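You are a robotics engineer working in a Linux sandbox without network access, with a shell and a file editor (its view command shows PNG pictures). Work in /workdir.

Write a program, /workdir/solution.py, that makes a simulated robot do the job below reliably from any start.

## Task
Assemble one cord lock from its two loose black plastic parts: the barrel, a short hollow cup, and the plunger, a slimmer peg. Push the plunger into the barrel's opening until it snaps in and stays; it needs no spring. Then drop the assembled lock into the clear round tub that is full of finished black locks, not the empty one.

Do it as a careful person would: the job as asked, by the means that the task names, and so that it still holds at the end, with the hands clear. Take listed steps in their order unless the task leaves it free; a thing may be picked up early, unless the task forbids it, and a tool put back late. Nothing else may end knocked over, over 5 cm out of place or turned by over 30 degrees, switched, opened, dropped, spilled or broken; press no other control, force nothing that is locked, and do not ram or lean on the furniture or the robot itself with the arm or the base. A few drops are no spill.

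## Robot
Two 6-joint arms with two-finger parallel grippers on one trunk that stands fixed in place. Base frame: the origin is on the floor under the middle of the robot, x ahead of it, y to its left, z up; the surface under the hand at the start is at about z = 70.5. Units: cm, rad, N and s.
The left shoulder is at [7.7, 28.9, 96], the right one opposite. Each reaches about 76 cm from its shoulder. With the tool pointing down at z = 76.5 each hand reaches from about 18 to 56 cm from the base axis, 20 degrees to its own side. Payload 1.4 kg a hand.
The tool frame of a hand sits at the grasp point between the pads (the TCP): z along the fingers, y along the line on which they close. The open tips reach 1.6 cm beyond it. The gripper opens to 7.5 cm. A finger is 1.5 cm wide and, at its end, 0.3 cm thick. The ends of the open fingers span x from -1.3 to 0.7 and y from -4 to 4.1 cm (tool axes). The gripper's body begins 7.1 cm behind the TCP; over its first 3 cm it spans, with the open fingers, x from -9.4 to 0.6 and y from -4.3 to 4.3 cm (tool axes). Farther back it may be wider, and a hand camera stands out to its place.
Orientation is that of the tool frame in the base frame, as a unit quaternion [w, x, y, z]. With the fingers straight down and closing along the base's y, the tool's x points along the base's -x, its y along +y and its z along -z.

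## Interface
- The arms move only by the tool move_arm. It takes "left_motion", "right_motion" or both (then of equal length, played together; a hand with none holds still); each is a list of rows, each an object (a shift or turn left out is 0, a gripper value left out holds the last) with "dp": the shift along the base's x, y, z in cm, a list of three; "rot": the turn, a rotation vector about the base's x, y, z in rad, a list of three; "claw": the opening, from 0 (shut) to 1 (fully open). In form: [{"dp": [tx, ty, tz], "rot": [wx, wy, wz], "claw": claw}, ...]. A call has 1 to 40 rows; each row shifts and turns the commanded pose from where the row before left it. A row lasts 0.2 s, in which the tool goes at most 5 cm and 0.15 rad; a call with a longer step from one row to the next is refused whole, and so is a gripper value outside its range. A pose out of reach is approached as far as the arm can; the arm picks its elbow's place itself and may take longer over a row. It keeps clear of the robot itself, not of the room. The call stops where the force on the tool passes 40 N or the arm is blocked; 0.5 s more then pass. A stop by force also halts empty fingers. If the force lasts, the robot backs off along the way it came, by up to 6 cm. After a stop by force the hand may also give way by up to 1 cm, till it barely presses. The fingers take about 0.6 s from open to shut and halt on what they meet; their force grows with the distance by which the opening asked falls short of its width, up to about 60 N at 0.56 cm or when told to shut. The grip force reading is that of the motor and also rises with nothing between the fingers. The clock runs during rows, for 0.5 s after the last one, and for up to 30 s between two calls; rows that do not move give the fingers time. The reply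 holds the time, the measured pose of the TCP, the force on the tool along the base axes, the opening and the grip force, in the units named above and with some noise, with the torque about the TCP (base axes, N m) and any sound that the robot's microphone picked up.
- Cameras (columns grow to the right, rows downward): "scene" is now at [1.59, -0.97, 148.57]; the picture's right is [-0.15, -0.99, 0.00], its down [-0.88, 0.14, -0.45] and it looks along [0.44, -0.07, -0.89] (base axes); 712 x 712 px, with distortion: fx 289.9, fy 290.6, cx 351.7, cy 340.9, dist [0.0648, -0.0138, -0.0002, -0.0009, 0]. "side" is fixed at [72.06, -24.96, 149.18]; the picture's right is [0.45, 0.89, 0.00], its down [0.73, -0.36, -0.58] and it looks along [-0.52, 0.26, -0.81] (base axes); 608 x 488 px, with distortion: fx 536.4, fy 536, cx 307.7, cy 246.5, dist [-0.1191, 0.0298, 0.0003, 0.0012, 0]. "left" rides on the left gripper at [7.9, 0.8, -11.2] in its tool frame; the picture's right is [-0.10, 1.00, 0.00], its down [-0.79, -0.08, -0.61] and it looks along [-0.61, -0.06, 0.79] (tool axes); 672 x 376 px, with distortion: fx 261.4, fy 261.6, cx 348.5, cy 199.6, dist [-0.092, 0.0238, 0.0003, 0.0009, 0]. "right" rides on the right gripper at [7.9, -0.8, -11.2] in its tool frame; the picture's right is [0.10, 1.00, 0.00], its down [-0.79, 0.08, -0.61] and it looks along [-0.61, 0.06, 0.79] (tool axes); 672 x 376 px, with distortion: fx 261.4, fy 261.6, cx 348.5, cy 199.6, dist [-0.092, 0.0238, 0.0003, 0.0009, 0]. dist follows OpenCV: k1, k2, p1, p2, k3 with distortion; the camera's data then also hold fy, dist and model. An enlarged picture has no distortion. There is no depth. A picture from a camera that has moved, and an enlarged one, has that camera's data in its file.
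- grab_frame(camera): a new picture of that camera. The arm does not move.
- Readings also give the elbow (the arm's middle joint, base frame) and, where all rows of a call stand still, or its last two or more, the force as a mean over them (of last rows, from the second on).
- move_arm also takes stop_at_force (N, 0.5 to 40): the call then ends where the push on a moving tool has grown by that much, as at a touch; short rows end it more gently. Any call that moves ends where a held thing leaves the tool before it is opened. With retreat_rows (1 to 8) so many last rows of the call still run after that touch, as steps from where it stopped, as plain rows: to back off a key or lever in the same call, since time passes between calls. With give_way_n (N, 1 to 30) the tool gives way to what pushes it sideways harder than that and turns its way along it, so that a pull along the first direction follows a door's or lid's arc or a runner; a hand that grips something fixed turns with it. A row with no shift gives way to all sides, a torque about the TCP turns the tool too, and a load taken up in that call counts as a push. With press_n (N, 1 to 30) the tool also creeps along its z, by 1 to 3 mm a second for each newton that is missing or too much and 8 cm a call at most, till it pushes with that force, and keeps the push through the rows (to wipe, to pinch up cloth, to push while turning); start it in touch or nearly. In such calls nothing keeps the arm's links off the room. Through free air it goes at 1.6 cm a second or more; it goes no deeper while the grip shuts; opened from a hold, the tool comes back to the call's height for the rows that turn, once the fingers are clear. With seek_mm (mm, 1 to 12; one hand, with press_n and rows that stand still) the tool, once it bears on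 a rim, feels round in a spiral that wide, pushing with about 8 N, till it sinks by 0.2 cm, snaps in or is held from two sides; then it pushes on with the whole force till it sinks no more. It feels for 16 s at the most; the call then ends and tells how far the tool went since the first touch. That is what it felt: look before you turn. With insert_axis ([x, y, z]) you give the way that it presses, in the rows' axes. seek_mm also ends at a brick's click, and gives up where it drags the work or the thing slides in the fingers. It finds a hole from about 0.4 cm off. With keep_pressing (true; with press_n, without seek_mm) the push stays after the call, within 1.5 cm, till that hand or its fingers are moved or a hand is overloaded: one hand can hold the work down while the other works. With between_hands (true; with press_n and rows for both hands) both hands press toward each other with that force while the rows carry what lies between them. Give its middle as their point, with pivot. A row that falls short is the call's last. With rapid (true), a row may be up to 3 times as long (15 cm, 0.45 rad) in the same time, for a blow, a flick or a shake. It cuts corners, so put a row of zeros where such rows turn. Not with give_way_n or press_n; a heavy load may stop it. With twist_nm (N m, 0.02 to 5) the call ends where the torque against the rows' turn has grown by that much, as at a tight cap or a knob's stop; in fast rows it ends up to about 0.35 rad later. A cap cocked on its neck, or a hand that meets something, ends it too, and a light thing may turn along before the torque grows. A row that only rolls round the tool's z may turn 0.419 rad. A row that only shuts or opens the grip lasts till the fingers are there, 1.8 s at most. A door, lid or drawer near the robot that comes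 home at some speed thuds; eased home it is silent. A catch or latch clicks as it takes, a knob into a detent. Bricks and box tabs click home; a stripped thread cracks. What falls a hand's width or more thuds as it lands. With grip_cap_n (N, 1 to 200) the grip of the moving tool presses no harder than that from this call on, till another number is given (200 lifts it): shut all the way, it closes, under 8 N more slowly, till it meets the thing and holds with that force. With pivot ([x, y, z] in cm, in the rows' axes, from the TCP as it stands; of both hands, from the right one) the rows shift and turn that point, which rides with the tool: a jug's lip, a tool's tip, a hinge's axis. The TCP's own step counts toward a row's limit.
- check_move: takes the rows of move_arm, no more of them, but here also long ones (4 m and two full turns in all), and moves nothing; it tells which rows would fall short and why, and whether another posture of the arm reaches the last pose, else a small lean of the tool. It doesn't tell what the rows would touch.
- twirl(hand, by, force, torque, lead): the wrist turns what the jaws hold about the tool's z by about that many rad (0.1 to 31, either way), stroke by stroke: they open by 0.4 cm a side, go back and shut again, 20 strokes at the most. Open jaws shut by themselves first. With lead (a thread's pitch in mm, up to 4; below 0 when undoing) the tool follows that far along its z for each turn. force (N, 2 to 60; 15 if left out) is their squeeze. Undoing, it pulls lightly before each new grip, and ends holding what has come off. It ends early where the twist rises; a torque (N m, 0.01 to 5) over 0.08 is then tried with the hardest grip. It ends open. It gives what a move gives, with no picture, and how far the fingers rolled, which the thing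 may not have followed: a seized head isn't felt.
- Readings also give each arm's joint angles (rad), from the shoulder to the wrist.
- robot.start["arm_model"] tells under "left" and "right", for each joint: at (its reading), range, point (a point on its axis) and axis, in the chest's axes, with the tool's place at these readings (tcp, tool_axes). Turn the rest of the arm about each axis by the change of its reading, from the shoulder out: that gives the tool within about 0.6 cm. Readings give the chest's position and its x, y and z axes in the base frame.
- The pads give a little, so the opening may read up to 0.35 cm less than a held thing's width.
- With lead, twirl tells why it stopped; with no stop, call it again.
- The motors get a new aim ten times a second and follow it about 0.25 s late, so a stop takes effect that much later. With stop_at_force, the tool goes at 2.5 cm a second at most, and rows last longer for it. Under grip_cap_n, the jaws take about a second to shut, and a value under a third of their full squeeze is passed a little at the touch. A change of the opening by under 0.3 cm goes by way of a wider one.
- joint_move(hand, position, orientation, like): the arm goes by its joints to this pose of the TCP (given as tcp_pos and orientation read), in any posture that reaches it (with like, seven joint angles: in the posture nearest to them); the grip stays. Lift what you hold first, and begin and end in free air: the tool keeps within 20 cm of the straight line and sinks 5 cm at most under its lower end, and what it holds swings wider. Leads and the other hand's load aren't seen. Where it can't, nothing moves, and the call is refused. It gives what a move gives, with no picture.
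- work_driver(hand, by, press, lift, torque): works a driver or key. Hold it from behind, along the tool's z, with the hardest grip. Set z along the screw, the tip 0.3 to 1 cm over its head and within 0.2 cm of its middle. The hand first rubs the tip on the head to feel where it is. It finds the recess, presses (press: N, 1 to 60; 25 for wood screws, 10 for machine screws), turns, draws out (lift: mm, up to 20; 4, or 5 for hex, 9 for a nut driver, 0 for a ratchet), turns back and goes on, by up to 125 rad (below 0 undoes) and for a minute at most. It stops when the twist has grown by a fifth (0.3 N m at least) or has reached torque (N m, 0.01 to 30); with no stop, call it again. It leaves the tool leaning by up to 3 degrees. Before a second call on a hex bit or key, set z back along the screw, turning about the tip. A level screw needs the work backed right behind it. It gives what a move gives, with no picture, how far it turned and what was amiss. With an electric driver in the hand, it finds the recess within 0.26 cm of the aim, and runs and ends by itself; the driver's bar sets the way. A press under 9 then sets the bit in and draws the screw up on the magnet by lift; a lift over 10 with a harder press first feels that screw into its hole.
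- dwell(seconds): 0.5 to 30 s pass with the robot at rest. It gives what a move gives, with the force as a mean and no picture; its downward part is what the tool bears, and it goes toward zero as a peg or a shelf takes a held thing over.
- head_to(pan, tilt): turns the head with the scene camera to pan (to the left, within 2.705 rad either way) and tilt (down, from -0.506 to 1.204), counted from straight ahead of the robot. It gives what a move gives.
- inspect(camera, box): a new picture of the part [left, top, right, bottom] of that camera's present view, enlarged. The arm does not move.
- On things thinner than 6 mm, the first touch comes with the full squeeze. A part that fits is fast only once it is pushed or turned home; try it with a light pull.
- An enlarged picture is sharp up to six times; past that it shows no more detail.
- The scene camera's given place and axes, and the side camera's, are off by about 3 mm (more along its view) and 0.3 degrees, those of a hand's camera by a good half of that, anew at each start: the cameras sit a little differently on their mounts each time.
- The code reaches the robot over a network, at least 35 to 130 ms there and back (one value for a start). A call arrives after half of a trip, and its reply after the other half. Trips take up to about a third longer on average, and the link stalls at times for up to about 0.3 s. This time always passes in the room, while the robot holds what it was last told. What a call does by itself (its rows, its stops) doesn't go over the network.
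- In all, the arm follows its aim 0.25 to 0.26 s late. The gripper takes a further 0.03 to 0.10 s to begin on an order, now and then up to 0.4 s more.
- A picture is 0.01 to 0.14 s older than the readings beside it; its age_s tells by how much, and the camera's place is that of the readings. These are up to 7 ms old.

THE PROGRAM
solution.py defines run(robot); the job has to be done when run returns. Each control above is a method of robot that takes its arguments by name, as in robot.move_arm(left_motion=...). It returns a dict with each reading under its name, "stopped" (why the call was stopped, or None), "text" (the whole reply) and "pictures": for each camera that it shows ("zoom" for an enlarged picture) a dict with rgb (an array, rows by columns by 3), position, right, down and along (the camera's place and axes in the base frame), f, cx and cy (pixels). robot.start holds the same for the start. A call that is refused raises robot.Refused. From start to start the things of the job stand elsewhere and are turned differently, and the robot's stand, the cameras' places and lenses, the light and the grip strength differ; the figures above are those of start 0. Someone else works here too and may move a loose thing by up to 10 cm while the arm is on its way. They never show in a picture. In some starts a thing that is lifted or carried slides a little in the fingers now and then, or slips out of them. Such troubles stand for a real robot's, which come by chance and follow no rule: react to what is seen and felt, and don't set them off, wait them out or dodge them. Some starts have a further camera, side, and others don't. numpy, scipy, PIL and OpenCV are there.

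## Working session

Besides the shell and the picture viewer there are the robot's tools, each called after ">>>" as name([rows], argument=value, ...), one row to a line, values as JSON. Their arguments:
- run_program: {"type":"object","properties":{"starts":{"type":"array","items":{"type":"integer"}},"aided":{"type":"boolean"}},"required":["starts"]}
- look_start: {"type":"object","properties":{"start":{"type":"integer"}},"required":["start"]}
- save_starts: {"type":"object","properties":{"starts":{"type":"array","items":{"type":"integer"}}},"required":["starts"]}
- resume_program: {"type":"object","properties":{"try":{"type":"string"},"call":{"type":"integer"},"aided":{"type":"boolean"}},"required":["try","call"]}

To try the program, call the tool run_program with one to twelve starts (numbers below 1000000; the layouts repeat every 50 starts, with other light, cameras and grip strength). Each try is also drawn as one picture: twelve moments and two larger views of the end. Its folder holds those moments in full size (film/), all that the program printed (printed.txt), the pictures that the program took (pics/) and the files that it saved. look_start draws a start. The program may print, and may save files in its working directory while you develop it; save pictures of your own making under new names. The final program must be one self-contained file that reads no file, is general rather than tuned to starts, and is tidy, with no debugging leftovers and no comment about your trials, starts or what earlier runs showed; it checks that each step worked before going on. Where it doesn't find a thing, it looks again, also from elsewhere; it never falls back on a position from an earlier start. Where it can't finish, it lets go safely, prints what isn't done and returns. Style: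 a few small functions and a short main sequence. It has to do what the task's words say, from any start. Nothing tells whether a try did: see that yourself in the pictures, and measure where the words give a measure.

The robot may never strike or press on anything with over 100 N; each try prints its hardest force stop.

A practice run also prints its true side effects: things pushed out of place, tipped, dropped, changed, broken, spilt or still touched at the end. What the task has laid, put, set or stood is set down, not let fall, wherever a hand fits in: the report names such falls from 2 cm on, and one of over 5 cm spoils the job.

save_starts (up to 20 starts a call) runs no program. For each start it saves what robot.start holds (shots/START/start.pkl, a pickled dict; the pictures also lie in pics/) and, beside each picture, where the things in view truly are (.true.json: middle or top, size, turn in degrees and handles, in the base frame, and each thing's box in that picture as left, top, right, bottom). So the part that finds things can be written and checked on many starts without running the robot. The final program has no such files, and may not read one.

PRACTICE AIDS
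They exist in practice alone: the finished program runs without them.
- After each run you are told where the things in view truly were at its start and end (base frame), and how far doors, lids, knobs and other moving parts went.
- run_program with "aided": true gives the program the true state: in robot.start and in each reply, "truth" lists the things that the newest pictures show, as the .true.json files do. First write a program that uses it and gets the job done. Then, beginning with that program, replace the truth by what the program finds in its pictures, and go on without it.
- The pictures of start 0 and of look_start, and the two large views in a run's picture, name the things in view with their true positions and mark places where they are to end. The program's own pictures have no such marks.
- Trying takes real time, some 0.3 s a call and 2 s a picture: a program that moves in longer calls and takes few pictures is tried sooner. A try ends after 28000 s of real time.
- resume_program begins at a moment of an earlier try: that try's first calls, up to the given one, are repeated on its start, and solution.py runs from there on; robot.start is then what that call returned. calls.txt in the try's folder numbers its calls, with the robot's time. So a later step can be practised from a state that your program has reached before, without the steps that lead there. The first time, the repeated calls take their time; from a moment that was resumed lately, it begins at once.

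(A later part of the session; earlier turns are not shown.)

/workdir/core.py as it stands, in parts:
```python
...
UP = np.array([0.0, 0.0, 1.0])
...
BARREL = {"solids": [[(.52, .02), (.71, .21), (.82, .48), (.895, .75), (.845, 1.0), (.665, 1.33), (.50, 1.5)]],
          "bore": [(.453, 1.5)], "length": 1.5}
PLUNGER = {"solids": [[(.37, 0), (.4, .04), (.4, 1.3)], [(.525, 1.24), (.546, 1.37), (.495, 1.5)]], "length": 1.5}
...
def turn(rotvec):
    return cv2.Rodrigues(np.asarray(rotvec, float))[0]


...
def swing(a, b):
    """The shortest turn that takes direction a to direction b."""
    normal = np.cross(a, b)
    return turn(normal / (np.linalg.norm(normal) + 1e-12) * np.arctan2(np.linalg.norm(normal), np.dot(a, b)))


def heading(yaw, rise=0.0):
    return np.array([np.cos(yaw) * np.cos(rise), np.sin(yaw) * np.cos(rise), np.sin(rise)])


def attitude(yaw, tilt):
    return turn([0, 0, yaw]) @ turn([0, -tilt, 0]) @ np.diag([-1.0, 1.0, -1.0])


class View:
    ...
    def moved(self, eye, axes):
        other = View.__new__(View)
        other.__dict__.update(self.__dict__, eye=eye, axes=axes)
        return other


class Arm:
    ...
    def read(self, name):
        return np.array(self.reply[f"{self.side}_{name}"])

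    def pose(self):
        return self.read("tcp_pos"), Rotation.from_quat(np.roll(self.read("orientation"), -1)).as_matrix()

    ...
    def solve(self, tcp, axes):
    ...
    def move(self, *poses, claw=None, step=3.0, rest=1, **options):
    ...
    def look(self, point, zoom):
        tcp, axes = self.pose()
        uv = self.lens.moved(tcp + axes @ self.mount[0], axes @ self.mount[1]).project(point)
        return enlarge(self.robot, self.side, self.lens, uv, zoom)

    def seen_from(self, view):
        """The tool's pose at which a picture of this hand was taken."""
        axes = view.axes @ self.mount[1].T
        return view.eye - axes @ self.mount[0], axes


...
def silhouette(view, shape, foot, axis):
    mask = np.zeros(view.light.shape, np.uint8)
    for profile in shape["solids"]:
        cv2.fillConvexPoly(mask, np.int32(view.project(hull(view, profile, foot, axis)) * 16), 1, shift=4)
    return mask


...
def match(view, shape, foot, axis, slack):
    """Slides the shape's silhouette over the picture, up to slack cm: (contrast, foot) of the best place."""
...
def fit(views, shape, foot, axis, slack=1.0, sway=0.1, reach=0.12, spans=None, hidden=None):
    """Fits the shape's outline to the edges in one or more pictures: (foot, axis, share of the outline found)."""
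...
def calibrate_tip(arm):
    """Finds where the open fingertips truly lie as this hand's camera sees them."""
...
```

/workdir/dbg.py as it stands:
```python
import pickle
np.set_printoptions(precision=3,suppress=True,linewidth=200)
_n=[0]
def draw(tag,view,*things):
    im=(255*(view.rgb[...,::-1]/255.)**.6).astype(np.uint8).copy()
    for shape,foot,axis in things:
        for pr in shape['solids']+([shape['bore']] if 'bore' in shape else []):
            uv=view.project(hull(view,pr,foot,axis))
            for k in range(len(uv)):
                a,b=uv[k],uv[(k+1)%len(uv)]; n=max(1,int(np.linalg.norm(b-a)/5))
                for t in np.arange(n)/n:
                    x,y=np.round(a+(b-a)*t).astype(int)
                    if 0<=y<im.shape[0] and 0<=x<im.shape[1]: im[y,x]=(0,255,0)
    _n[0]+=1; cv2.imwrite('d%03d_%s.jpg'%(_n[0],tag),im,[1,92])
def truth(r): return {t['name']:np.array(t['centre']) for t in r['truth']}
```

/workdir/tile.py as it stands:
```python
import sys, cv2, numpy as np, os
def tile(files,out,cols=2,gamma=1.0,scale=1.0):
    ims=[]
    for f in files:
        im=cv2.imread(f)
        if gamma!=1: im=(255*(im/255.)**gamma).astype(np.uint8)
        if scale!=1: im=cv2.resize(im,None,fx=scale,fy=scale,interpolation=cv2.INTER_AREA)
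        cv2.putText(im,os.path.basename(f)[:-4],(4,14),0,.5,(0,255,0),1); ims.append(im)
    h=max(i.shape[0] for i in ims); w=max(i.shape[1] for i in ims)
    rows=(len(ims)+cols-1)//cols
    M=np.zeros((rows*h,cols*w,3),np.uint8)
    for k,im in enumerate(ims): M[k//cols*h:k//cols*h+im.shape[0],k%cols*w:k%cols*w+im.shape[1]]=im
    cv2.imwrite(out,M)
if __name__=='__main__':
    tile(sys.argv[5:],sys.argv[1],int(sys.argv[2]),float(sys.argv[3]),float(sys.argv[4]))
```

```bash
cd /workdir && python3 - <<'E'
import json,glob,numpy as np
np.set_printoptions(precision=1,suppress=True)
L={}
for s in range(40):
    T={}
    for f in glob.glob(f'shots/{s}/**/*.true.json',recursive=True):
        d=json.load(open(f))
        for t in (d if isinstance(d,list) else d['things']):
            T[t['name']]=np.array(t.get('centre',t.get('middle',[0,0,0])))
    B=T.get('lock barrel'); P=T.get('lock plunger'); U=T.get('tub of cord locks'); E=T.get('empty clear tub')
    if P is None and 'kitchen scale' in T: P=T['kitchen scale']-[11,-33.5,0]
    if P is None or B is None or U is None: print(s,list(T)); continue
    L[s]=dict(B=B[:2].tolist(),P=P[:2].tolist(),U=U[:2].tolist())
    D=lambda X,y:np.hypot(X[0]-6,X[1]-y)
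    print(s,'P',P[:2],'B',B[:2],'U',U[:2],'| B-P',(B-P)[:2],'U-P',(U-P)[:2],'| DL P %.0f B %.0f U %.0f  DR P %.0f B %.0f  B-U %.0f'%(D(P,30),D(B,30),D(U,30),D(P,-30),D(B,-30),np.linalg.norm((B-U)[:2])))
json.dump(L,open('layouts.json','w'))
E
```

```text
0 P [54.5  0. ] B [37.7  8.3] U [ 35.5 -17.6] | B-P [-16.8   8.3] U-P [-19.  -17.6] | DL P 57 B 38 U 56  DR P 57 B 50  B-U 26
1 P [64.5 -5. ] B [66.6  3.7] U [ 41.3 -19.6] | B-P [2.1 8.7] U-P [-23.2 -14.6] | DL P 68 B 66 U 61  DR P 64 B 69  B-U 34
2 P [64.5  5. ] B [43.3 19.8] U [40.  -8.5] | B-P [-21.2  14.8] U-P [-24.5 -13.5] | DL P 64 B 39 U 51  DR P 68 B 62  B-U 28
3 ['lock barrel', 'tub of cord locks', 'bag of springs']
4 P [54.5  0. ] B [36.3  8.5] U [ 31.3 -12.5] | B-P [-18.2   8.5] U-P [-23.2 -12.5] | DL P 57 B 37 U 49  DR P 57 B 49  B-U 22
5 P [54.5 -5. ] B [47.   4.2] U [ 31.4 -17.3] | B-P [-7.5  9.2] U-P [-23.1 -12.3] | DL P 60 B 48 U 54  DR P 55 B 53  B-U 27
6 P [64.5  0. ] B [52.2  9.8] U [ 45.5 -18.9] | B-P [-12.3   9.8] U-P [-19.  -18.9] | DL P 66 B 50 U 63  DR P 66 B 61  B-U 29
7 P [59.5 -5. ] B [46.5 16.9] U [ 38.7 -21.6] | B-P [-13.   21.9] U-P [-20.8 -16.6] | DL P 64 B 43 U 61  DR P 59 B 62  B-U 39
8 P [64.5  0. ] B [55.1 14.3] U [ 39.1 -15.5] | B-P [-9.4 14.3] U-P [-25.4 -15.5] | DL P 66 B 52 U 56  DR P 66 B 66  B-U 34
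9 P [59.5 -5. ] B [36.   9.6] U [ 38.6 -12.1] | B-P [-23.5  14.6] U-P [-20.9  -7.1] | DL P 64 B 36 U 53  DR P 59 B 50  B-U 22
10 P [54.5  0. ] B [46.5  2.6] U [ 37.2 -10.6] | B-P [-8.   2.6] U-P [-17.3 -10.6] | DL P 57 B 49 U 51  DR P 57 B 52  B-U 16
11 P [59.5  0. ] B [51.2  7.7] U [ 37.9 -16.4] | B-P [-8.3  7.7] U-P [-21.6 -16.4] | DL P 61 B 50 U 56  DR P 61 B 59  B-U 28
12 P [59.5  0. ] B [34.3  6.9] U [ 35.  -11.9] | B-P [-25.2   6.9] U-P [-24.5 -11.9] | DL P 61 B 37 U 51  DR P 61 B 47  B-U 19
13 P [59.5  5. ] B [53.2 26.4] U [ 39.7 -10.4] | B-P [-6.3 21.4] U-P [-19.8 -15.4] | DL P 59 B 47 U 53  DR P 64 B 74  B-U 39
14 P [54.5  5. ] B [55.9 10.3] U [ 36.8 -11.6] | B-P [1.4 5.3] U-P [-17.7 -16.6] | DL P 55 B 54 U 52  DR P 60 B 64  B-U 29
15 P [59.5  0. ] B [55.2  2.4] U [ 46.2 -16.1] | B-P [-4.3  2.4] U-P [-13.3 -16.1] | DL P 61 B 56 U 61  DR P 61 B 59  B-U 21
16 P [59.5 -5. ] B [44.7 -7.4] U [ 40.6 -25.1] | B-P [-14.8  -2.4] U-P [-18.9 -20.1] | DL P 64 B 54 U 65  DR P 59 B 45  B-U 18
17 P [59.5  0. ] B [42.4 20. ] U [ 45.8 -20.7] | B-P [-17.1  20. ] U-P [-13.7 -20.7] | DL P 61 B 38 U 64  DR P 61 B 62  B-U 41
18 P [64.5  5. ] B [50.8  5.6] U [ 45.9 -10.3] | B-P [-13.7   0.6] U-P [-18.6 -15.3] | DL P 64 B 51 U 57  DR P 68 B 57  B-U 17
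19 P [54.5  0. ] B [33.2 17.6] U [ 31.6 -13.7] | B-P [-21.3  17.6] U-P [-22.9 -13.7] | DL P 57 B 30 U 51  DR P 57 B 55  B-U 31
20 P [59.5  0. ] B [60.2  8.4] U [39.1 -9.5] | B-P [0.7 8.4] U-P [-20.4  -9.5] | DL P 61 B 58 U 52  DR P 61 B 66  B-U 28
21 P [54.5 -5. ] B [38.1 10.9] U [ 40.  -15.7] | B-P [-16.4  15.9] U-P [-14.5 -10.7] | DL P 60 B 37 U 57  DR P 55 B 52  B-U 27
22 P [59.5 -5. ] B [59.8  0. ] U [ 38.  -24.3] | B-P [0.3 5. ] U-P [-21.5 -19.3] | DL P 64 B 62 U 63  DR P 59 B 62  B-U 33
23 P [59.5 -5. ] B [51.6  7.4] U [ 42.5 -14.5] | B-P [-7.9 12.4] U-P [-17.   -9.5] | DL P 64 B 51 U 58  DR P 59 B 59  B-U 24
24 P [64.5  0. ] B [44.4 19.3] U [ 42.6 -16.3] | B-P [-20.1  19.3] U-P [-21.9 -16.3] | DL P 66 B 40 U 59  DR P 66 B 62  B-U 36
25 P [59.5 -5. ] B [61.2  9.1] U [ 38.1 -11.5] | B-P [ 1.7 14.1] U-P [-21.4  -6.5] | DL P 64 B 59 U 52  DR P 59 B 68  B-U 31
26 P [59.5  0. ] B [48.7  2.5] U [37.8 -9.2] | B-P [-10.8   2.5] U-P [-21.7  -9.2] | DL P 61 B 51 U 50  DR P 61 B 54  B-U 16
27 P [64.5  0. ] B [55.4  1.5] U [ 42.8 -10.9] | B-P [-9.1  1.5] U-P [-21.7 -10.9] | DL P 66 B 57 U 55  DR P 66 B 59  B-U 18
28 P [59.5  0. ] B [38.1  3.6] U [ 43.7 -10. ] | B-P [-21.4   3.6] U-P [-15.8 -10. ] | DL P 61 B 42 U 55  DR P 61 B 46  B-U 15
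29 P [54.5  0. ] B [44.   4.3] U [ 38.8 -17.1] | B-P [-10.5   4.3] U-P [-15.7 -17.1] | DL P 57 B 46 U 57  DR P 57 B 51  B-U 22
30 P [59.5  5. ] B [47.1  4.1] U [ 40.4 -10.7] | B-P [-12.4  -0.9] U-P [-19.1 -15.7] | DL P 59 B 49 U 53  DR P 64 B 53  B-U 16
31 P [59.5  0. ] B [48.1  4.9] U [ 36.1 -14.9] | B-P [-11.4   4.9] U-P [-23.4 -14.9] | DL P 61 B 49 U 54  DR P 61 B 55  B-U 23
32 P [59.5  0. ] B [53.3  5. ] U [ 43.9 -20. ] | B-P [-6.2  5. ] U-P [-15.6 -20. ] | DL P 61 B 54 U 63  DR P 61 B 59  B-U 27
33 P [59.5  0. ] B [50.9  8.6] U [ 41.5 -10.1] | B-P [-8.6  8.6] U-P [-18.  -10.1] | DL P 61 B 50 U 54  DR P 61 B 59  B-U 21
34 P [54.5  0. ] B [47.7 15.4] U [30.8 -4.8] | B-P [-6.8 15.4] U-P [-23.7  -4.8] | DL P 57 B 44 U 43  DR P 57 B 62  B-U 26
35 P [59.5  0. ] B [41.9 15.2] U [35.6  0.2] | B-P [-17.6  15.2] U-P [-23.9   0.2] | DL P 61 B 39 U 42  DR P 61 B 58  B-U 16
36 P [59.5  5. ] B [44.3 20.6] U [43.2 -5.5] | B-P [-15.2  15.6] U-P [-16.3 -10.5] | DL P 59 B 39 U 51  DR P 64 B 63  B-U 26
37 P [64.5  0. ] B [65.2 15. ] U [ 50.4 -18. ] | B-P [ 0.7 15. ] U-P [-14.1 -18. ] | DL P 66 B 61 U 65  DR P 66 B 74  B-U 36
38 P [59.5 -5. ] B [56.5  7.3] U [ 41.7 -24.4] | B-P [-3.  12.3] U-P [-17.8 -19.4] | DL P 64 B 55 U 65  DR P 59 B 63  B-U 35
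39 P [59.5  0. ] B [60.4 10.7] U [ 37.9 -12.1] | B-P [ 0.9 10.7] U-P [-21.6 -12.1] | DL P 61 B 58 U 53  DR P 61 B 68  B-U 32
```

```bash
cd /workdir && cat > body.py <<'E'
def find(arm,shape,foot,axis=UP,zoom=3,slack=3,span=None):
    v=arm.look(foot+.75*axis,zoom)
    c,f=match(v,shape,foot,axis,slack)
    f,a,q=fit([v],shape,f,axis,slack=2,reach=.2,spans=[span or (.1,9)])
    print('find',round(c,2),f,np.degrees(a[:2]),round(q,2)); draw('find',v,(shape,f,a))
    return v,f,a
def level(view,foot,axis):
    R=swing(axis,UP); return view.moved(R@(view.eye-foot-1.5*axis),R@view.axes)
def grown(m,k=9): return cv2.dilate(m,np.ones((k,k)))
def run(robot):
    L=Arm(robot,'left'); W=Arm(robot,'right')
    T=truth(robot.start); B=T['lock barrel']-[0,0,.7]; P=T['lock plunger']-[0,0,.7]
    yawof=lambda X:np.arctan2(X[1]-30,X[0]-6)
    tilt=.7; R=attitude(yawof(P),tilt); h=heading(yawof(P))
    L.move((P-3*h+[0,0,12]-R@L.tip,R),(P-3*h+[0,0,5]-R@L.tip,R))
    calibrate_tip(L)
    v,P,a=find(L,PLUNGER,P)
    R=swing(UP,a)@R
    lag=np.array([0,0,.45])
    corner=.92
    for hgt in (1.5,0,0,0,0):
        goal=P+a*(corner+hgt)-R@L.tip
        L.move((goal+[0,0,2]-lag,R),(goal-lag,R),claw=.36,step=1)
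        lag=L.pose()[0]-L.aim[0]
        v,P,a=find(L,PLUNGER,P,a,zoom=5.5,slack=1)
        tcp,ax=L.seen_from(v); err=tcp+ax@L.tip-(P+a*corner)
        print('lag',lag,'err',err,'roll',np.degrees(ax[:,1]@a))
        if hgt==0 and np.linalg.norm(err)<.13: break
    def watch(X,az,el=.5,d=28):
        Rw=attitude(az,.8); eye=X+[0,0,1.5]-d*heading(az,-el)
        tcp=eye-Rw@W.mount[0]; print('watch',tcp,W.solve(tcp,Rw))
        W.move((tcp+[0,0,6],Rw),(tcp,Rw),rest=3)
    L.move(claw=0,rest=6)
    print('width',L.read('gripper_width'),L.read('grip_force'))
    held=ax.T@(P-tcp),ax.T@a
    L.move((L.aim[0]+[0,0,3],R),step=1)
    tcp,ax=L.pose()
    v,P,a=find(L,PLUNGER,tcp+ax@held[0],ax@held[1],zoom=5.5,slack=.5,span=(-1,9))
    tcp,ax=L.seen_from(v); held=ax.T@(P-tcp),ax.T@a; print('held',held)
    R=turn([0,0,yawof(B)-yawof(P)])@R
    L.move((B+[0,0,3.8]-R@held[0],R))
    watch(B,yawof(B)+1.6)
    v,B0,b=find(L,BARREL,B,span=(.5,9))
    vw,Bw,bw=find(W,BARREL,B,zoom=3,slack=4,span=(.5,9))
    vw,Bw,bw=find(W,BARREL,Bw,bw,zoom=6,slack=1,span=(.5,9))
    B=B0
    R=swing(L.pose()[1]@held[1],b)@R
    def gauge():
        nonlocal B,b,Bw,bw
        tcp,ax=L.pose(); P,a=tcp+ax@held[0],ax@held[1]
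        v=L.look(P+.1*a,4.5); vw=W.look(Bw+1.5*bw,6)
        tcp,ax=L.seen_from(v); P,a=tcp+ax@held[0],ax@held[1]
        c,B=match(v,BARREL,B,b,.5)
        B,b,q=fit([v],BARREL,B,b,spans=[(.5,9)],hidden=[grown(silhouette(v,PLUNGER,P,a))])
        Q=swing(b,UP); d,e=Q@(P-B-1.5*b),Q@a
        mono=d
        Bw,bw,qw=fit([vw],BARREL,Bw,bw,slack=.3,sway=.05,spans=[(.5,9)],hidden=[grown(silhouette(level(vw,Bw,bw),PLUNGER,d,e),21)])
        vs=[level(v,B,b),level(vw,Bw,bw)]
        hid=[grown(silhouette(x,BARREL,-1.5*UP,UP),5) for x in vs]
        d,e,qp=fit(vs,PLUNGER,d,e,reach=.3,sway=.05,spans=[(-1,9),(-1,.55)],hidden=hid)
        for x in vs: draw('g',x,(BARREL,-1.5*UP,UP),(PLUNGER,d,e))
        print('gauge d',d,'mono',mono,'e',np.degrees(e[:2]),'b',np.degrees(b[:2]),'bw',Bw,np.degrees(bw[:2]),'q %.2f %.2f %.2f'%(q,qw,qp),'F',L.read('wrist_force'))
        return d,e
    aim=B+b*(1.5+.6)-R@held[0]-lag
    def peck(aim):
        L.move((aim+[0,0,2.5],R),step=1.5,rest=1); L.move((aim,R),step=.6)
    for k in range(2):
        peck(aim); d,e=gauge(); aim=aim+[0,0,.45]-d
    aim=aim-[0,0,.8]
    for k in range(8):
        peck(aim); d,e=gauge()
        if d[2]<-.15: break
        aim=aim-[d[0],d[1],0]
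    for k in range(8):
        L.move((L.aim[0]-[0,0,.5],R),step=.3,rest=2); print(L.reply['text'][-300:]); d,e=gauge()
    L.move((L.pose()[0]+[0,0,3],R),step=1)
    draw('w',W.look(Bw+[0,0,3],6)); draw('l',L.look(L.pose()[0]+R@held[0],4))
E
cat core.py dbg.py body.py > solution.py
```

```text
(no output)
```

>>> run_program(starts=[4], aided=true)

```text
start 4: the program ran to its end; ended at 48 s after 60 calls; force stops 0; side effects: plunger is still touched; picture: runs/011_start4/film.png
truly, at the start (base frame, cm): lock barrel middle [36.3, 8.5, 71.2], turned -168.0 degrees; tub of cord locks middle [31.3, -12.5, 73.8], turned -119.0 degrees; empty clear tub middle [56.2, -15.5, 73.8], turned -90.0 degrees; bag of springs middle [35.4, -40.2, 71.7]; lock plunger middle [54.5, 0.0, 71.2], turned -90.0 degrees; kitchen scale tare button middle [56.9, -39.0, 72.4], slid to -0.0 (shut 0.0, open 0.2); kitchen scale middle [65.5, -33.5, 71.4], turned -90.0 degrees
truly, at the end (base frame, cm): lock barrel middle [39.9, 7.0, 71.3], turned -141.0 degrees; tub of cord locks middle [31.3, -12.5, 73.8], turned -119.0 degrees; lock plunger middle [37.7, 7.3, 73.5], turned -92.0 degrees; lock spring middle [38.4, 2.5, 70.7], turned -77.0 degrees; lock spring coils middle [37.9, 2.4, 70.7], slid to 0.0 (shut 0.0, open 0.7); lock spring coils middle [38.3, 1.7, 70.7], slid to 0.0 (shut 0.0, open 0.7); lock spring middle [38.8, 1.6, 70.7], turned -103.0 degrees; lock spring coils middle [37.9, 1.1, 70.7], slid to 0.0 (shut 0.0, open 0.7); lock spring middle [38.4, 1.0, 70.7], turned -108.0 degrees; lock spring middle [50.1, 6.7, 70.7], turned 43.0 degrees; lock spring coils middle [50.4, 6.3, 70.7], slid to 0.0 (shut 0.0, open 0.7); empty clear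 tub middle [56.2, -15.5, 73.8], turned -90.0 degrees; bag of springs middle [35.4, -40.2, 71.7]
truly, parts that move: kitchen scale tare button slides from 0 (shut) to 2 (open) mm: -0 at the start, -0 to -0 on the way, -0 at the end; lock spring coils slides from 0 (shut) to 7 (open) mm: 0 at the start, 0 to 0 on the way, 0 at the end
  0.123 -1.643] e [-0.996  2.111] b [-0.843  1.313] bw [36.501  9.123 70.71 ] [-1.748 -0.176] q 0.44 0.03 0.55 F [-0.1 -1.1  1.3]
oint angles: [0.874, 0.187, 0.0, 2.45, -0.295, 1.499, -0.072]
right_elbow: [10.39, -24.71, 121.9]
left joints allow a turn about the tool's z of: [1.047, -2.094]
chest position: [-0.02, 0.01, 96.0]
chest axes: [[1.0, 0.0, 0.0001], [0.0, 1.0, 0.0], [-0.0001, 0.0, 1.0]]
head pan, tilt: [-0.384, 1.082]
gauge d [-1.629  0.114 -1.672] mono [-1.703  0.168 -1.643] e [-1.621  1.667] b [-0.368  1.827] bw [36.378  9.183 70.679] [-2.055 -0.064] q 0.42 0.09 0.57 F [-2.5  1.4  8.1]
oint angles: [0.874, 0.187, 0.0, 2.45, -0.295, 1.499, -0.072]
right_elbow: [10.39, -24.71, 121.9]
left joints allow a turn about the tool's z of: [1.745, -2.094]
chest position: [-0.03, 0.01, 96.0]
chest axes: [[1.0, 0.0, 0.0002], [0.0, 1.0, 0.0], [-0.0002, 0.0, 1.0]]
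head pan, tilt: [-0.384, 1.082]
gauge d [-1.511  0.033 -1.674] mono [-1.602  0.106 -1.637] e [-1.551  1.875] b [-0.627  1.933] bw [36.401  9.21  70.746] [-1.95   0.019] q 0.44 0.12 0.58 F [-4.2  3.9 14.5]
les: [0.874, 0.187, 0.0, 2.452, -0.295, 1.499, -0.072]
right_elbow: [10.39, -24.71, 121.9]
left joints allow a turn about the tool's z of: [1.571, -2.094]
chest position: [-0.04, 0.02, 96.0]
chest axes: [[1.0, 0.0, 0.0004], [0.0, 1.0, -0.0001], [-0.0004, 0.0001, 1.0]]
head pan, tilt: [-0.384, 1.082]
gauge d [-1.289 -0.117 -1.661] mono [-1.389 -0.034 -1.619] e [-1.703  2.833] b [-1.047  1.521] bw [36.499  9.159 70.759] [-1.536 -0.138] q 0.43 0.13 0.59 F [-8.   5.5 20. ]
int angles: [0.874, 0.187, 0.0, 2.452, -0.295, 1.499, -0.072]
right_elbow: [10.39, -24.71, 121.9]
left joints allow a turn about the tool's z of: [1.571, -2.094]
chest position: [-0.04, 0.01, 96.0]
chest axes: [[1.0, 0.0, 0.0003], [0.0, 1.0, 0.0], [-0.0003, 0.0, 1.0]]
head pan, tilt: [-0.384, 1.082]
gauge d [-0.796 -0.52  -1.674] mono [-0.918 -0.4   -1.613] e [-1.716  3.733] b [-1.715  1.83 ] bw [36.537  9.139 70.766] [-1.442 -0.183] q 0.42 0.03 0.61 F [-7.6  5.8 17.3]
int angles: [0.874, 0.187, 0.0, 2.452, -0.295, 1.499, -0.072]
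right_elbow: [10.39, -24.71, 121.9]
left joints allow a turn about the tool's z of: [1.396, -2.094]
chest position: [-0.03, 0.01, 96.0]
chest axes: [[1.0, 0.0, 0.0003], [0.0, 1.0, 0.0], [-0.0003, 0.0, 1.0]]
head pan, tilt: [-0.384, 1.082]
gauge d [-1.007 -0.496 -1.622] mono [-0.331 -1.012 -1.74 ] e [-3.952  5.742] b [-1.408  1.636] bw [36.537  9.139 70.766] [-1.442 -0.183] q 0.36 0.00 0.50 F [-5.9  4.5 17.7]
```

```bash
cd /workdir && grep -E '^(gauge|find|held|width|watch)' runs/011_start4/printed.txt; ls runs/011_start4 | head -30; python3 tile.py v/a.png 2 1 1 runs/011_start4/d00[89]_g.jpg runs/011_start4/d01[0-5]*.jpg
```

```text
find 0.63 [54.291 -0.617 70.968] [0.961 2.214] 0.97
find 0.72 [54.054 -0.757 70.992] [0.768 3.115] 0.98
find 0.74 [53.996 -0.622 71.004] [0.867 3.169] 0.97
find 0.74 [54.01  -0.591 70.998] [1.073 3.027] 0.99
find 0.73 [53.986 -0.621 71.007] [1.067 3.066] 0.97
find 0.73 [53.965 -0.699 70.99 ] [1.159 2.922] 0.97
width 0.95 52.4
find 0.65 [54.135 -0.807 72.834] [2.531 3.798] 0.81
held (array([0.962, 0.017, 2.435]), array([-0.648,  0.041, -0.76 ]))
watch [29.614 -0.243 83.327] [ 0.874  0.188  2.457 -0.301  1.493 -0.076]
find 0.67 [35.919  7.811 70.913] [0.986 2.203] 1.0
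find 0.59 [36.609  9.045 70.799] [-0.621 -0.219] 1.0
find 0.58 [36.649  9.097 70.781] [-1.661 -0.311] 0.97
gauge d [ 0.215 -0.17   0.269] mono [ 0.322 -0.253  0.231] e [-1.22 -0.5 ] b [0.845 3.357] bw [36.65   9.094 70.782] [-1.64  -0.102] q 0.99 0.98 0.84 F [0.7 1.5 1.5]
gauge d [-0.143 -0.066  0.442] mono [-0.023 -0.16   0.4  ] e [-1.345 -0.552] b [1.032 3.28 ] bw [36.644  9.086 70.791] [-1.549 -0.182] q 1.00 1.00 0.80 F [0.3 0.5 3.6]
gauge d [ 0.256 -0.406 -0.217] mono [-0.104 -0.115 -0.088] e [-0.91   1.375] b [0.548 2.444] bw [36.599  9.105 70.777] [-1.612 -0.158] q 1.00 0.06 0.55 F [-1.1  1.4  4.2]
gauge d [-0.211 -0.027 -0.073] mono [-0.072 -0.134 -0.112] e [-1.787  2.404] b [-0.192  1.755] bw [36.488  9.153 70.741] [-1.793 -0.068] q 1.00 0.18 0.74 F [-2.1  0.3  4.8]
gauge d [-0.172 -0.03  -0.089] mono [-0.029 -0.141 -0.125] e [-1.781  4.599] b [-1.284  0.411] bw [36.488  9.153 70.741] [-1.793 -0.068] q 1.00 0.00 0.74 F [-3.2  0.5  7.5]
gauge d [-1.592  0.079 -1.668] mono [-1.652  0.123 -1.643] e [-0.996  2.111] b [-0.843  1.313] bw [36.501  9.123 70.71 ] [-1.748 -0.176] q 0.44 0.03 0.55 F [-0.1 -1.1  1.3]
gauge d [-1.629  0.114 -1.672] mono [-1.703  0.168 -1.643] e [-1.621  1.667] b [-0.368  1.827] bw [36.378  9.183 70.679] [-2.055 -0.064] q 0.42 0.09 0.57 F [-2.5  1.4  8.1]
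gauge d [-1.511  0.033 -1.674] mono [-1.602  0.106 -1.637] e [-1.551  1.875] b [-0.627  1.933] bw [36.401  9.21  70.746] [-1.95   0.019] q 0.44 0.12 0.58 F [-4.2  3.9 14.5]
gauge d [-1.289 -0.117 -1.661] mono [-1.389 -0.034 -1.619] e [-1.703  2.833] b [-1.047  1.521] bw [36.499  9.159 70.759] [-1.536 -0.138] q 0.43 0.13 0.59 F [-8.   5.5 20. ]
gauge d [-0.796 -0.52  -1.674] mono [-0.918 -0.4   -1.613] e [-1.716  3.733] b [-1.715  1.83 ] bw [36.537  9.139 70.766] [-1.442 -0.183] q 0.42 0.03 0.61 F [-7.6  5.8 17.3]
gauge d [-1.007 -0.496 -1.622] mono [-0.331 -1.012 -1.74 ] e [-3.952  5.742] b [-1.408  1.636] bw [36.537  9.139 70.766] [-1.442 -0.183] q 0.36 0.00 0.50 F [-5.9  4.5 17.7]
calls.txt
d001_find.jpg
d002_find.jpg
d003_find.jpg
d004_find.jpg
d005_find.jpg
d006_find.jpg
d007_find.jpg
d008_find.jpg
d009_find.jpg
d010_find.jpg
d011_g.jpg
d012_g.jpg
d013_g.jpg
d014_g.jpg
d015_g.jpg
d016_g.jpg
d017_g.jpg
d018_g.jpg
d019_g.jpg
d020_g.jpg
d021_g.jpg
d022_g.jpg
d023_g.jpg
d024_g.jpg
d025_g.jpg
d026_g.jpg
d027_g.jpg
d028_g.jpg
d029_g.jpg[ WARN:0@0.008] global loadsave.cpp:275 findDecoder imread_('runs/011_start4/d00[89]_g.jpg'): can't open/read file: check file path/integrity
Traceback (most recent call last):
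  File "/workdir/tile.py", line 15, in <module>
    tile(sys.argv[5:],sys.argv[1],int(sys.argv[2]),float(sys.argv[3]),float(sys.argv[4]))
    ~~~~^^^^^^^^^^^^^^^^^^^^^^^^^^^^^^^^^^^^^^^^^^^^^^^^^^^^^^^^^^^^^^^^^^^^^^^^^^^^^^^^^
  File "/workdir/tile.py", line 9, in tile
    h=max(i.shape[0] for i in ims); w=max(i.shape[1] for i in ims)
  File "/workdir/tile.py", line 9, in <genexpr>
    h=max(i.shape[0] for i in ims); w=max(i.shape[1] for i in ims)
          ^^^^^^^
AttributeError: 'NoneType' object has no attribute 'shape'
```

View /workdir/v/a.png

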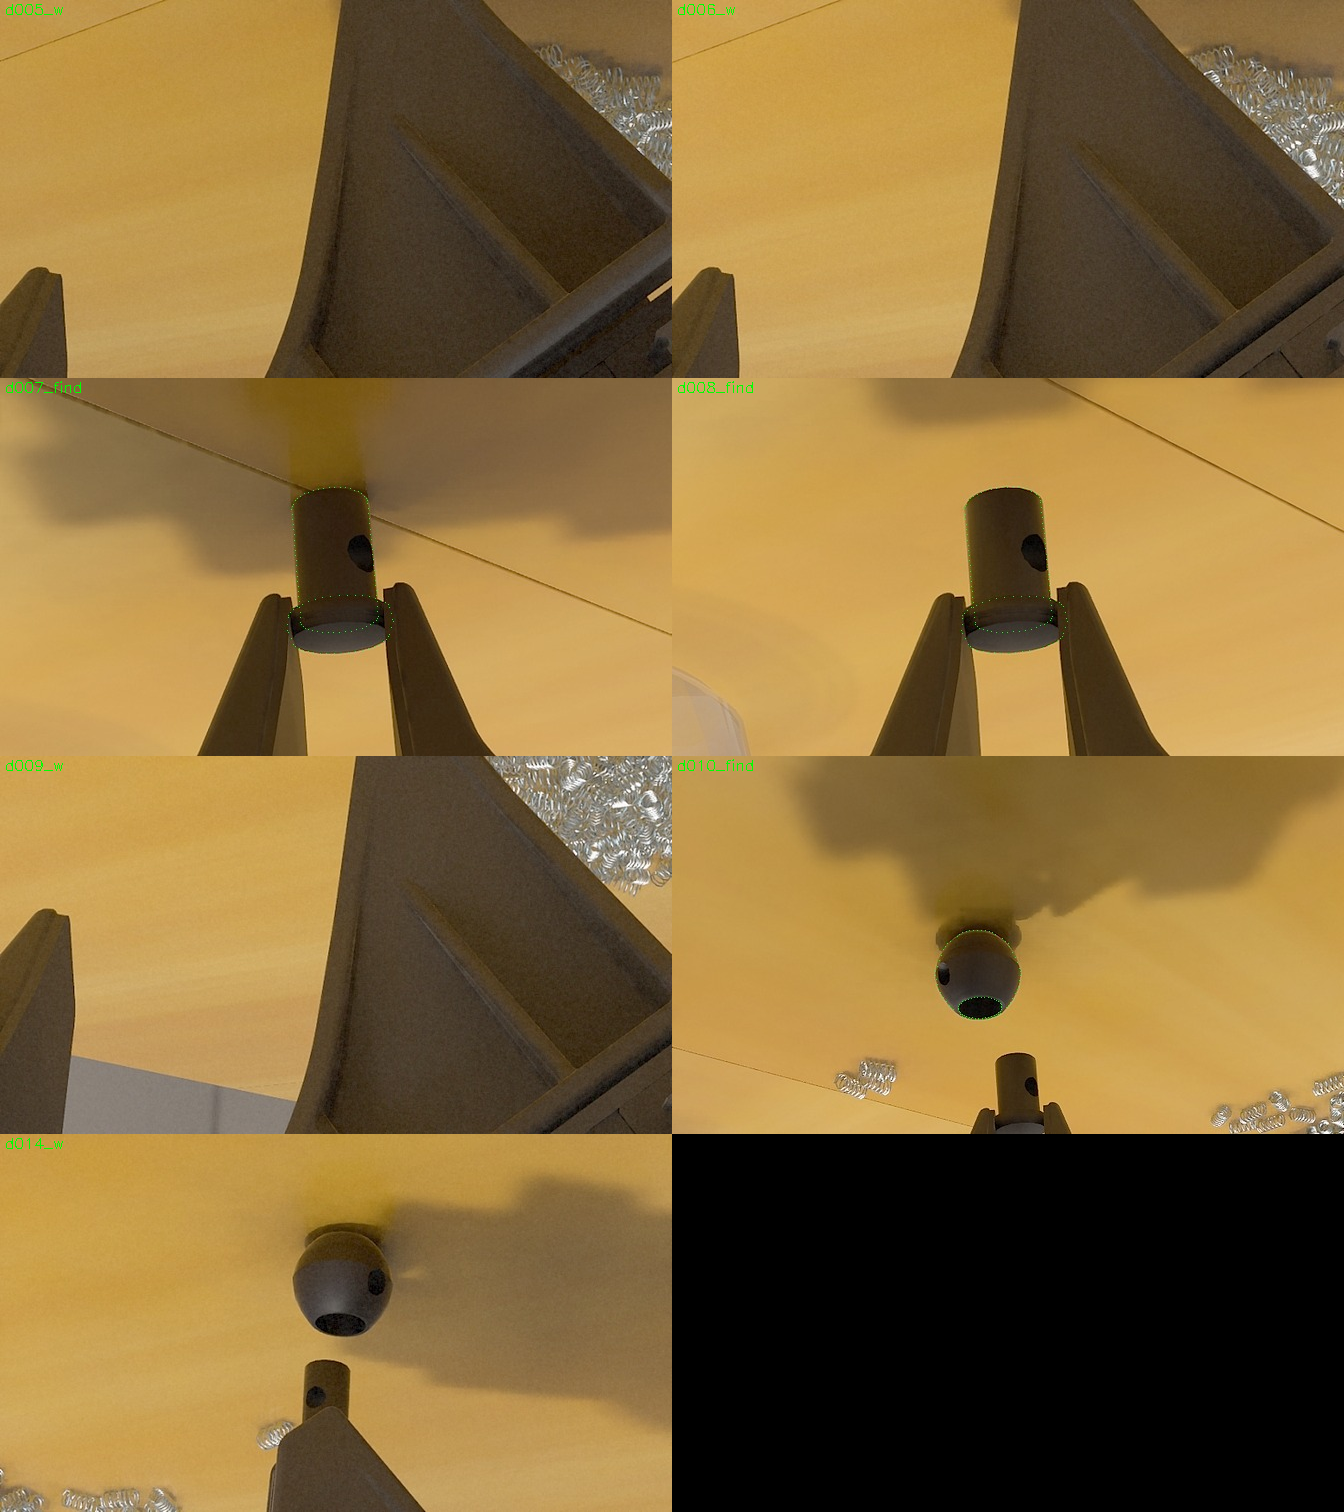

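```bash
cd /workdir && python3 tile.py v/a.png 2 1 1 runs/011_start4/d01[3-9]*.jpg runs/011_start4/d02[0-2]*.jpg
```

```text
(no output)
```

View /workdir/v/a.png

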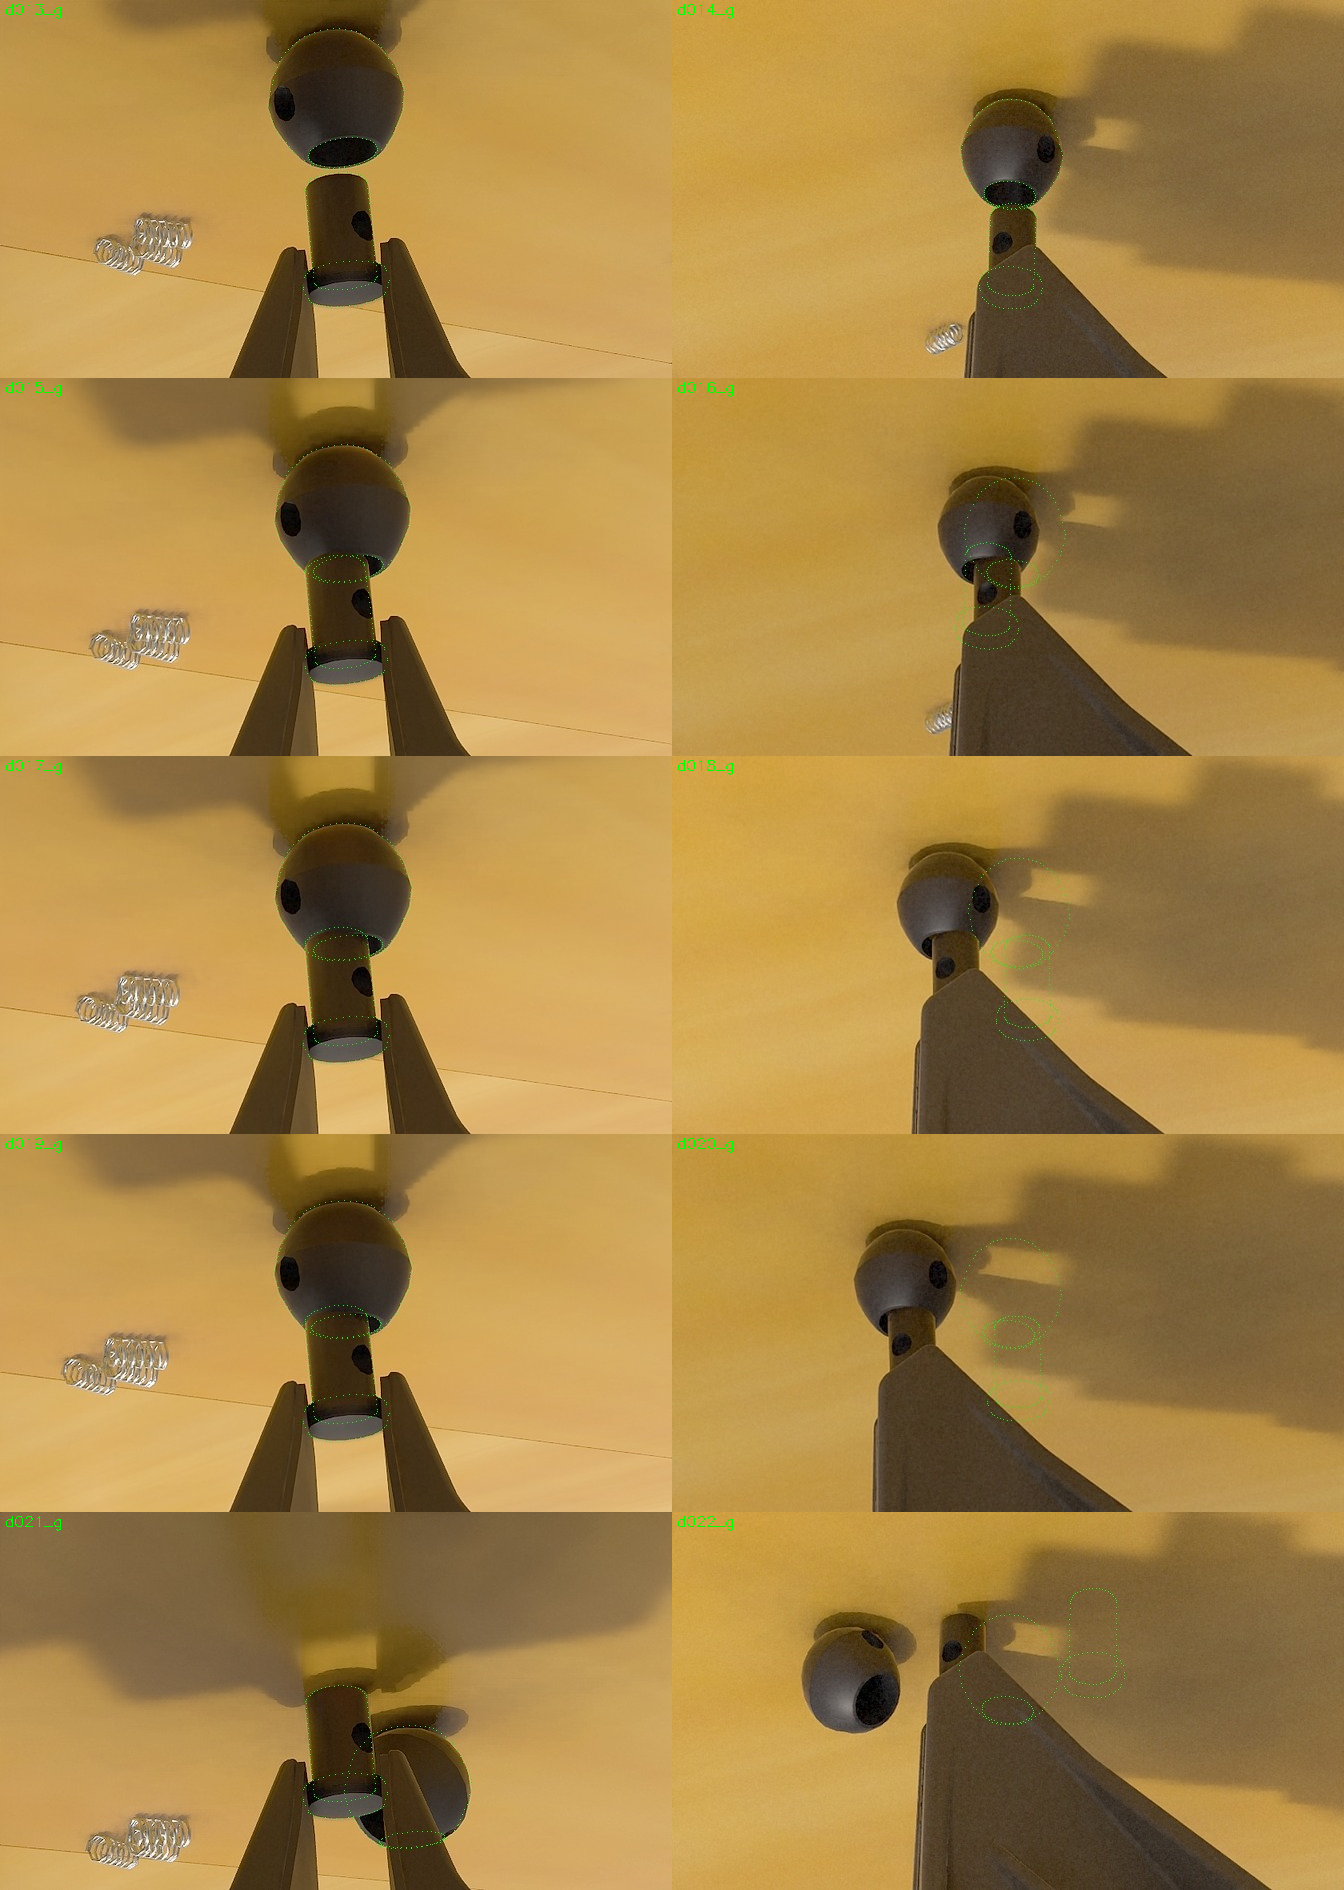

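```bash
cd /workdir && python3 - <<'E'
s=open('body.py').read()
i=s.index("    def gauge():")
s=s[:i]+'''    log=[]
    def note(): log.append((L.solve(*L.aim),L.solve(*L.pose()),L.read('wrist_force'),L.read('moment')))
    def gauge(both=True):
        nonlocal B,b,Bw,bw
        tcp,ax=L.pose(); P,a=tcp+ax@held[0],ax@held[1]
        v=L.look(P+.1*a,4.5); vw=W.look(Bw+1.5*bw,6)
        tcp,ax=L.seen_from(v); P,a=tcp+ax@held[0],ax@held[1]
        c,B=match(v,BARREL,B,b,1.5)
        B,b,q=fit([v],BARREL,B,b,spans=[(.5,9)],reach=.2,hidden=[grown(silhouette(v,PLUNGER,P,a))])
        Q=swing(b,UP); d,e=Q@(P-B-1.5*b),Q@a
        mono=d
        c,Bw=match(vw,BARREL,Bw,bw,2)
        Bw,bw,qw=fit([vw],BARREL,Bw,bw,slack=1,sway=.05,reach=.2,spans=[(.5,9)],hidden=[grown(silhouette(level(vw,Bw,bw),PLUNGER,d,e),21)])
        vs=[level(v,B,b),level(vw,Bw,bw)]
        hid=[grown(silhouette(x,BARREL,-1.5*UP,UP),5) for x in vs]
        d,e,qp=fit(vs,PLUNGER,d,e,reach=.3,sway=.05,spans=[(-1,9),(-1,.55)],hidden=hid)
        for x in vs: draw('g',x,(BARREL,-1.5*UP,UP),(PLUNGER,d,e))
        Y=turn([0,0,-yaw])
        print('gauge',_n[0],'d',Y@d,'mono',Y@mono,'e',np.degrees(Y@e)[:2].round(1),'b',np.degrees(Y@b)[:2].round(1),'B',Y@B,'q %.2f %.2f %.2f'%(q,qw,qp),'F',Y@L.read('wrist_force'),flush=True)
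        note()
        return P,a
    yaw=yawof(B); h=heading(yaw); u=np.cross(UP,h); lean=.35
    Rl=turn(-h*lean)@R
    at=lambda X,Rr:(X-Rr@held[0],Rr)
    for off in [(0,0),(.15,0),(-.15,0),(0,.15),(0,-.15),(-.25,0),(.25,0),(0,0)]:
        print('--- off',off)
        bias=-lag
        for k in range(3):
            target=B+b*(1.5+.14+.35)-.38*u+off[0]*h+off[1]*u
            L.move(at(target+bias+[0,0,2.5],Rl),step=1.5,rest=1); L.move(at(target+bias,Rl),step=.6)
            bias=L.aim[0]-L.pose()[0]
            P,a=gauge()
            err=P-(B+b*(1.5+.14+.35)-.38*u+off[0]*h+off[1]*u)
            if np.linalg.norm(err)<.12: break
        X=L.aim[0]+Rl@held[0]
        L.move(at(X-.45*UP,Rl),at(X-.9*UP+1.0*u,Rl),step=.25)
        gauge()
        L.move(at(X-1.0*UP+1.0*u,R),step=.25)
        gauge()
        L.move((L.pose()[0]+[0,0,3],R),step=1)
        gauge()
    pickle.dump(log,open('log.pkl','wb'))
'''
open('body.py','w').write(s)
E
cat core.py dbg.py body.py > solution.py
```

```text
(no output)
```

>>> run_program(starts=[4], aided=true)

```text
start 4: the program ran to its end; ended at 138 s after 175 calls; force stops 0; side effects: plunger is still touched; picture: runs/012_start4/film.png
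truly, at the start (base frame, cm): lock barrel middle [36.3, 8.5, 71.2], turned -168.0 degrees; tub of cord locks middle [31.3, -12.5, 73.8], turned -119.0 degrees; empty clear tub middle [56.2, -15.5, 73.8], turned -90.0 degrees; bag of springs middle [35.4, -40.2, 71.7]; lock plunger middle [54.5, 0.0, 71.2], turned -90.0 degrees; kitchen scale tare button middle [56.9, -39.0, 72.4], slid to -0.0 (shut 0.0, open 0.2); kitchen scale middle [65.5, -33.5, 71.4], turned -90.0 degrees
truly, at the end (base frame, cm): lock barrel middle [38.5, 9.4, 71.3], turned 83.0 degrees; tub of cord locks middle [31.3, -12.5, 73.8], turned -119.0 degrees; lock plunger middle [38.9, 9.4, 75.2], turned -92.0 degrees; lock spring middle [42.2, 15.3, 70.7], turned 110.0 degrees; lock spring coils middle [42.7, 15.4, 70.7], slid to 0.0 (shut 0.0, open 0.7); lock spring coils middle [37.9, 2.4, 70.7], slid to 0.0 (shut 0.0, open 0.7); lock spring coils middle [38.3, 1.7, 70.7], slid to 0.0 (shut 0.0, open 0.7); lock spring coils middle [37.9, 1.1, 70.7], slid to 0.0 (shut 0.0, open 0.7); lock spring middle [38.4, 1.0, 70.7], turned -108.0 degrees; lock spring middle [48.1, 18.1, 70.7], turned 161.0 degrees; lock spring coils middle [48.9, 17.8, 70.7], slid to 0.0 (shut 0.0, open 0.7); empty clear tub middle [56.2, -15.5, 73.8], turned -90.0 degrees; bag of springs middle [35.4, -40.2, 71.7]
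truly, parts that move: kitchen scale tare button slides from 0 (shut) to 2 (open) mm: -0 at the start, -0 to -0 on the way, -0 at the end; lock spring coils slides from 0 (shut) to 7 (open) mm: 0 at the start, 0 to 0 on the way, 0 at the end
, 0)
gauge 69 d [-0.027 -0.757  1.344] mono [ 0.057 -0.77   1.325] e [-3.7 16.5] b [3.4 4.8] B [24.708 29.822 70.922] q 0.66 0.79 0.77 F [-0.87  -2.016  2.5  ]
gauge 71 d [-0.339 -0.423  0.534] mono [-0.173 -0.444  0.499] e [-4.1 16.6] b [3.  4.9] B [24.692 29.861 70.908] q 0.68 0.77 0.73 F [ 0.557 -0.583  1.6  ]
gauge 73 d [-0.576  0.137 -0.061] mono [-0.298  0.109 -0.115] e [-5.1 16.9] b [3.2 4.9] B [25.014 30.301 70.942] q 0.90 0.92 0.75 F [-2.124 -0.83   2.4  ]
gauge 75 d [-0.847  0.644 -1.316] mono [-0.856  0.635 -1.314] e [-2.9 -1.4] b [2.  3.8] B [25.155 29.853 71.132] q 0.51 0.82 0.65 F [ 0.085  1.06  -1.   ]
gauge 77 d [-1.069  0.707  1.381] mono [-1.272  0.711  1.421] e [-7.3 -1.6] b [5.  4.6] B [25.607 29.584 71.04 ] q 0.72 0.84 0.68 F [ 2.904  0.786 -2.7  ]
--- off (0.25, 0)
gauge 79 d [ 0.183 -0.552  0.107] mono [ 0.359 -0.574  0.066] e [-3.5 13.8] b [1.9 7.2] B [25.523 29.753 70.938] q 0.78 0.90 0.77 F [-2.321 -0.229  1.8  ]
gauge 81 d [ 0.148 -0.371  0.459] mono [ 0.296 -0.388  0.421] e [-2.4 11.9] b [1.3 9.5] B [25.503 29.718 70.93 ] q 0.80 0.89 0.80 F [-0.181 -0.259  1.4  ]
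gauge 83 d [0.381 0.177 0.04 ] mono [0.371 0.176 0.042] e [-5.6 12.6] b [3.3 9.5] B [25.695 30.073 70.978] q 0.58 0.89 0.84 F [-1.725 -1.032  3.3  ]
gauge 85 d [ 0.532  1.402 -0.894] mono [ 0.404  1.4   -0.858] e [-4.1 -7. ] b [2.5 9.8] B [25.257 29.077 71.013] q 0.70 0.95 0.86 F [ 1.479 -0.147 -3.   ]
gauge 87 d [0.402 1.183 1.135] mono [0.435 1.181 1.126] e [-3.9 -7.3] b [2.5 9.7] B [25.375 28.941 71.711] q 0.01 0.85 0.69 F [ 1.762  0.311 -2.3  ]
--- off (0, 0)
gauge 89 d [ 0.282 -0.647  0.703] mono [ 0.221 -0.644  0.718] e [-4.5 12.2] b [2.6 9.6] B [25.041 29.161 70.872] q 0.66 0.81 0.77 F [-1.046 -1.275  1.7  ]
gauge 91 d [ 0.335 -0.401  0.607] mono [ 0.325 -0.404  0.609] e [-4.6 11.7] b [ 2.6 10.1] B [24.981 29.18  70.918] q 0.67 0.90 0.77 F [-0.223 -0.539  2.9  ]
gauge 93 d [-0.055 -0.518  0.449] mono [-0.062 -0.521  0.451] e [-4.6 11.4] b [ 2.7 10.4] B [24.97  29.189 70.903] q 0.72 0.83 0.83 F [0.58  0.057 1.6  ]
gauge 95 d [-0.06  -0.12   0.047] mono [ 0.031 -0.13   0.031] e [-6.2 12.2] b [ 3.2 10.1] B [25.323 29.826 70.921] q 0.74 1.00 0.82 F [-2.064 -0.91   5.1  ]
gauge 97 d [0.175 0.359 0.015] mono [0.111 0.354 0.027] e [-7.3 -7.2] b [2.8 9.6] B [25.946 29.642 70.94 ] q 0.74 1.00 0.78 F [0.326 1.238 0.6  ]
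gauge 99 d [-0.633  0.213  1.451] mono [-0.569  0.21   1.434] e [-3.3 -7.3] b [2.8 9.6] B [26.122 29.399 71.902] q 0.00 0.89 0.71 F [-1.234  1.326 -2.6  ]
```

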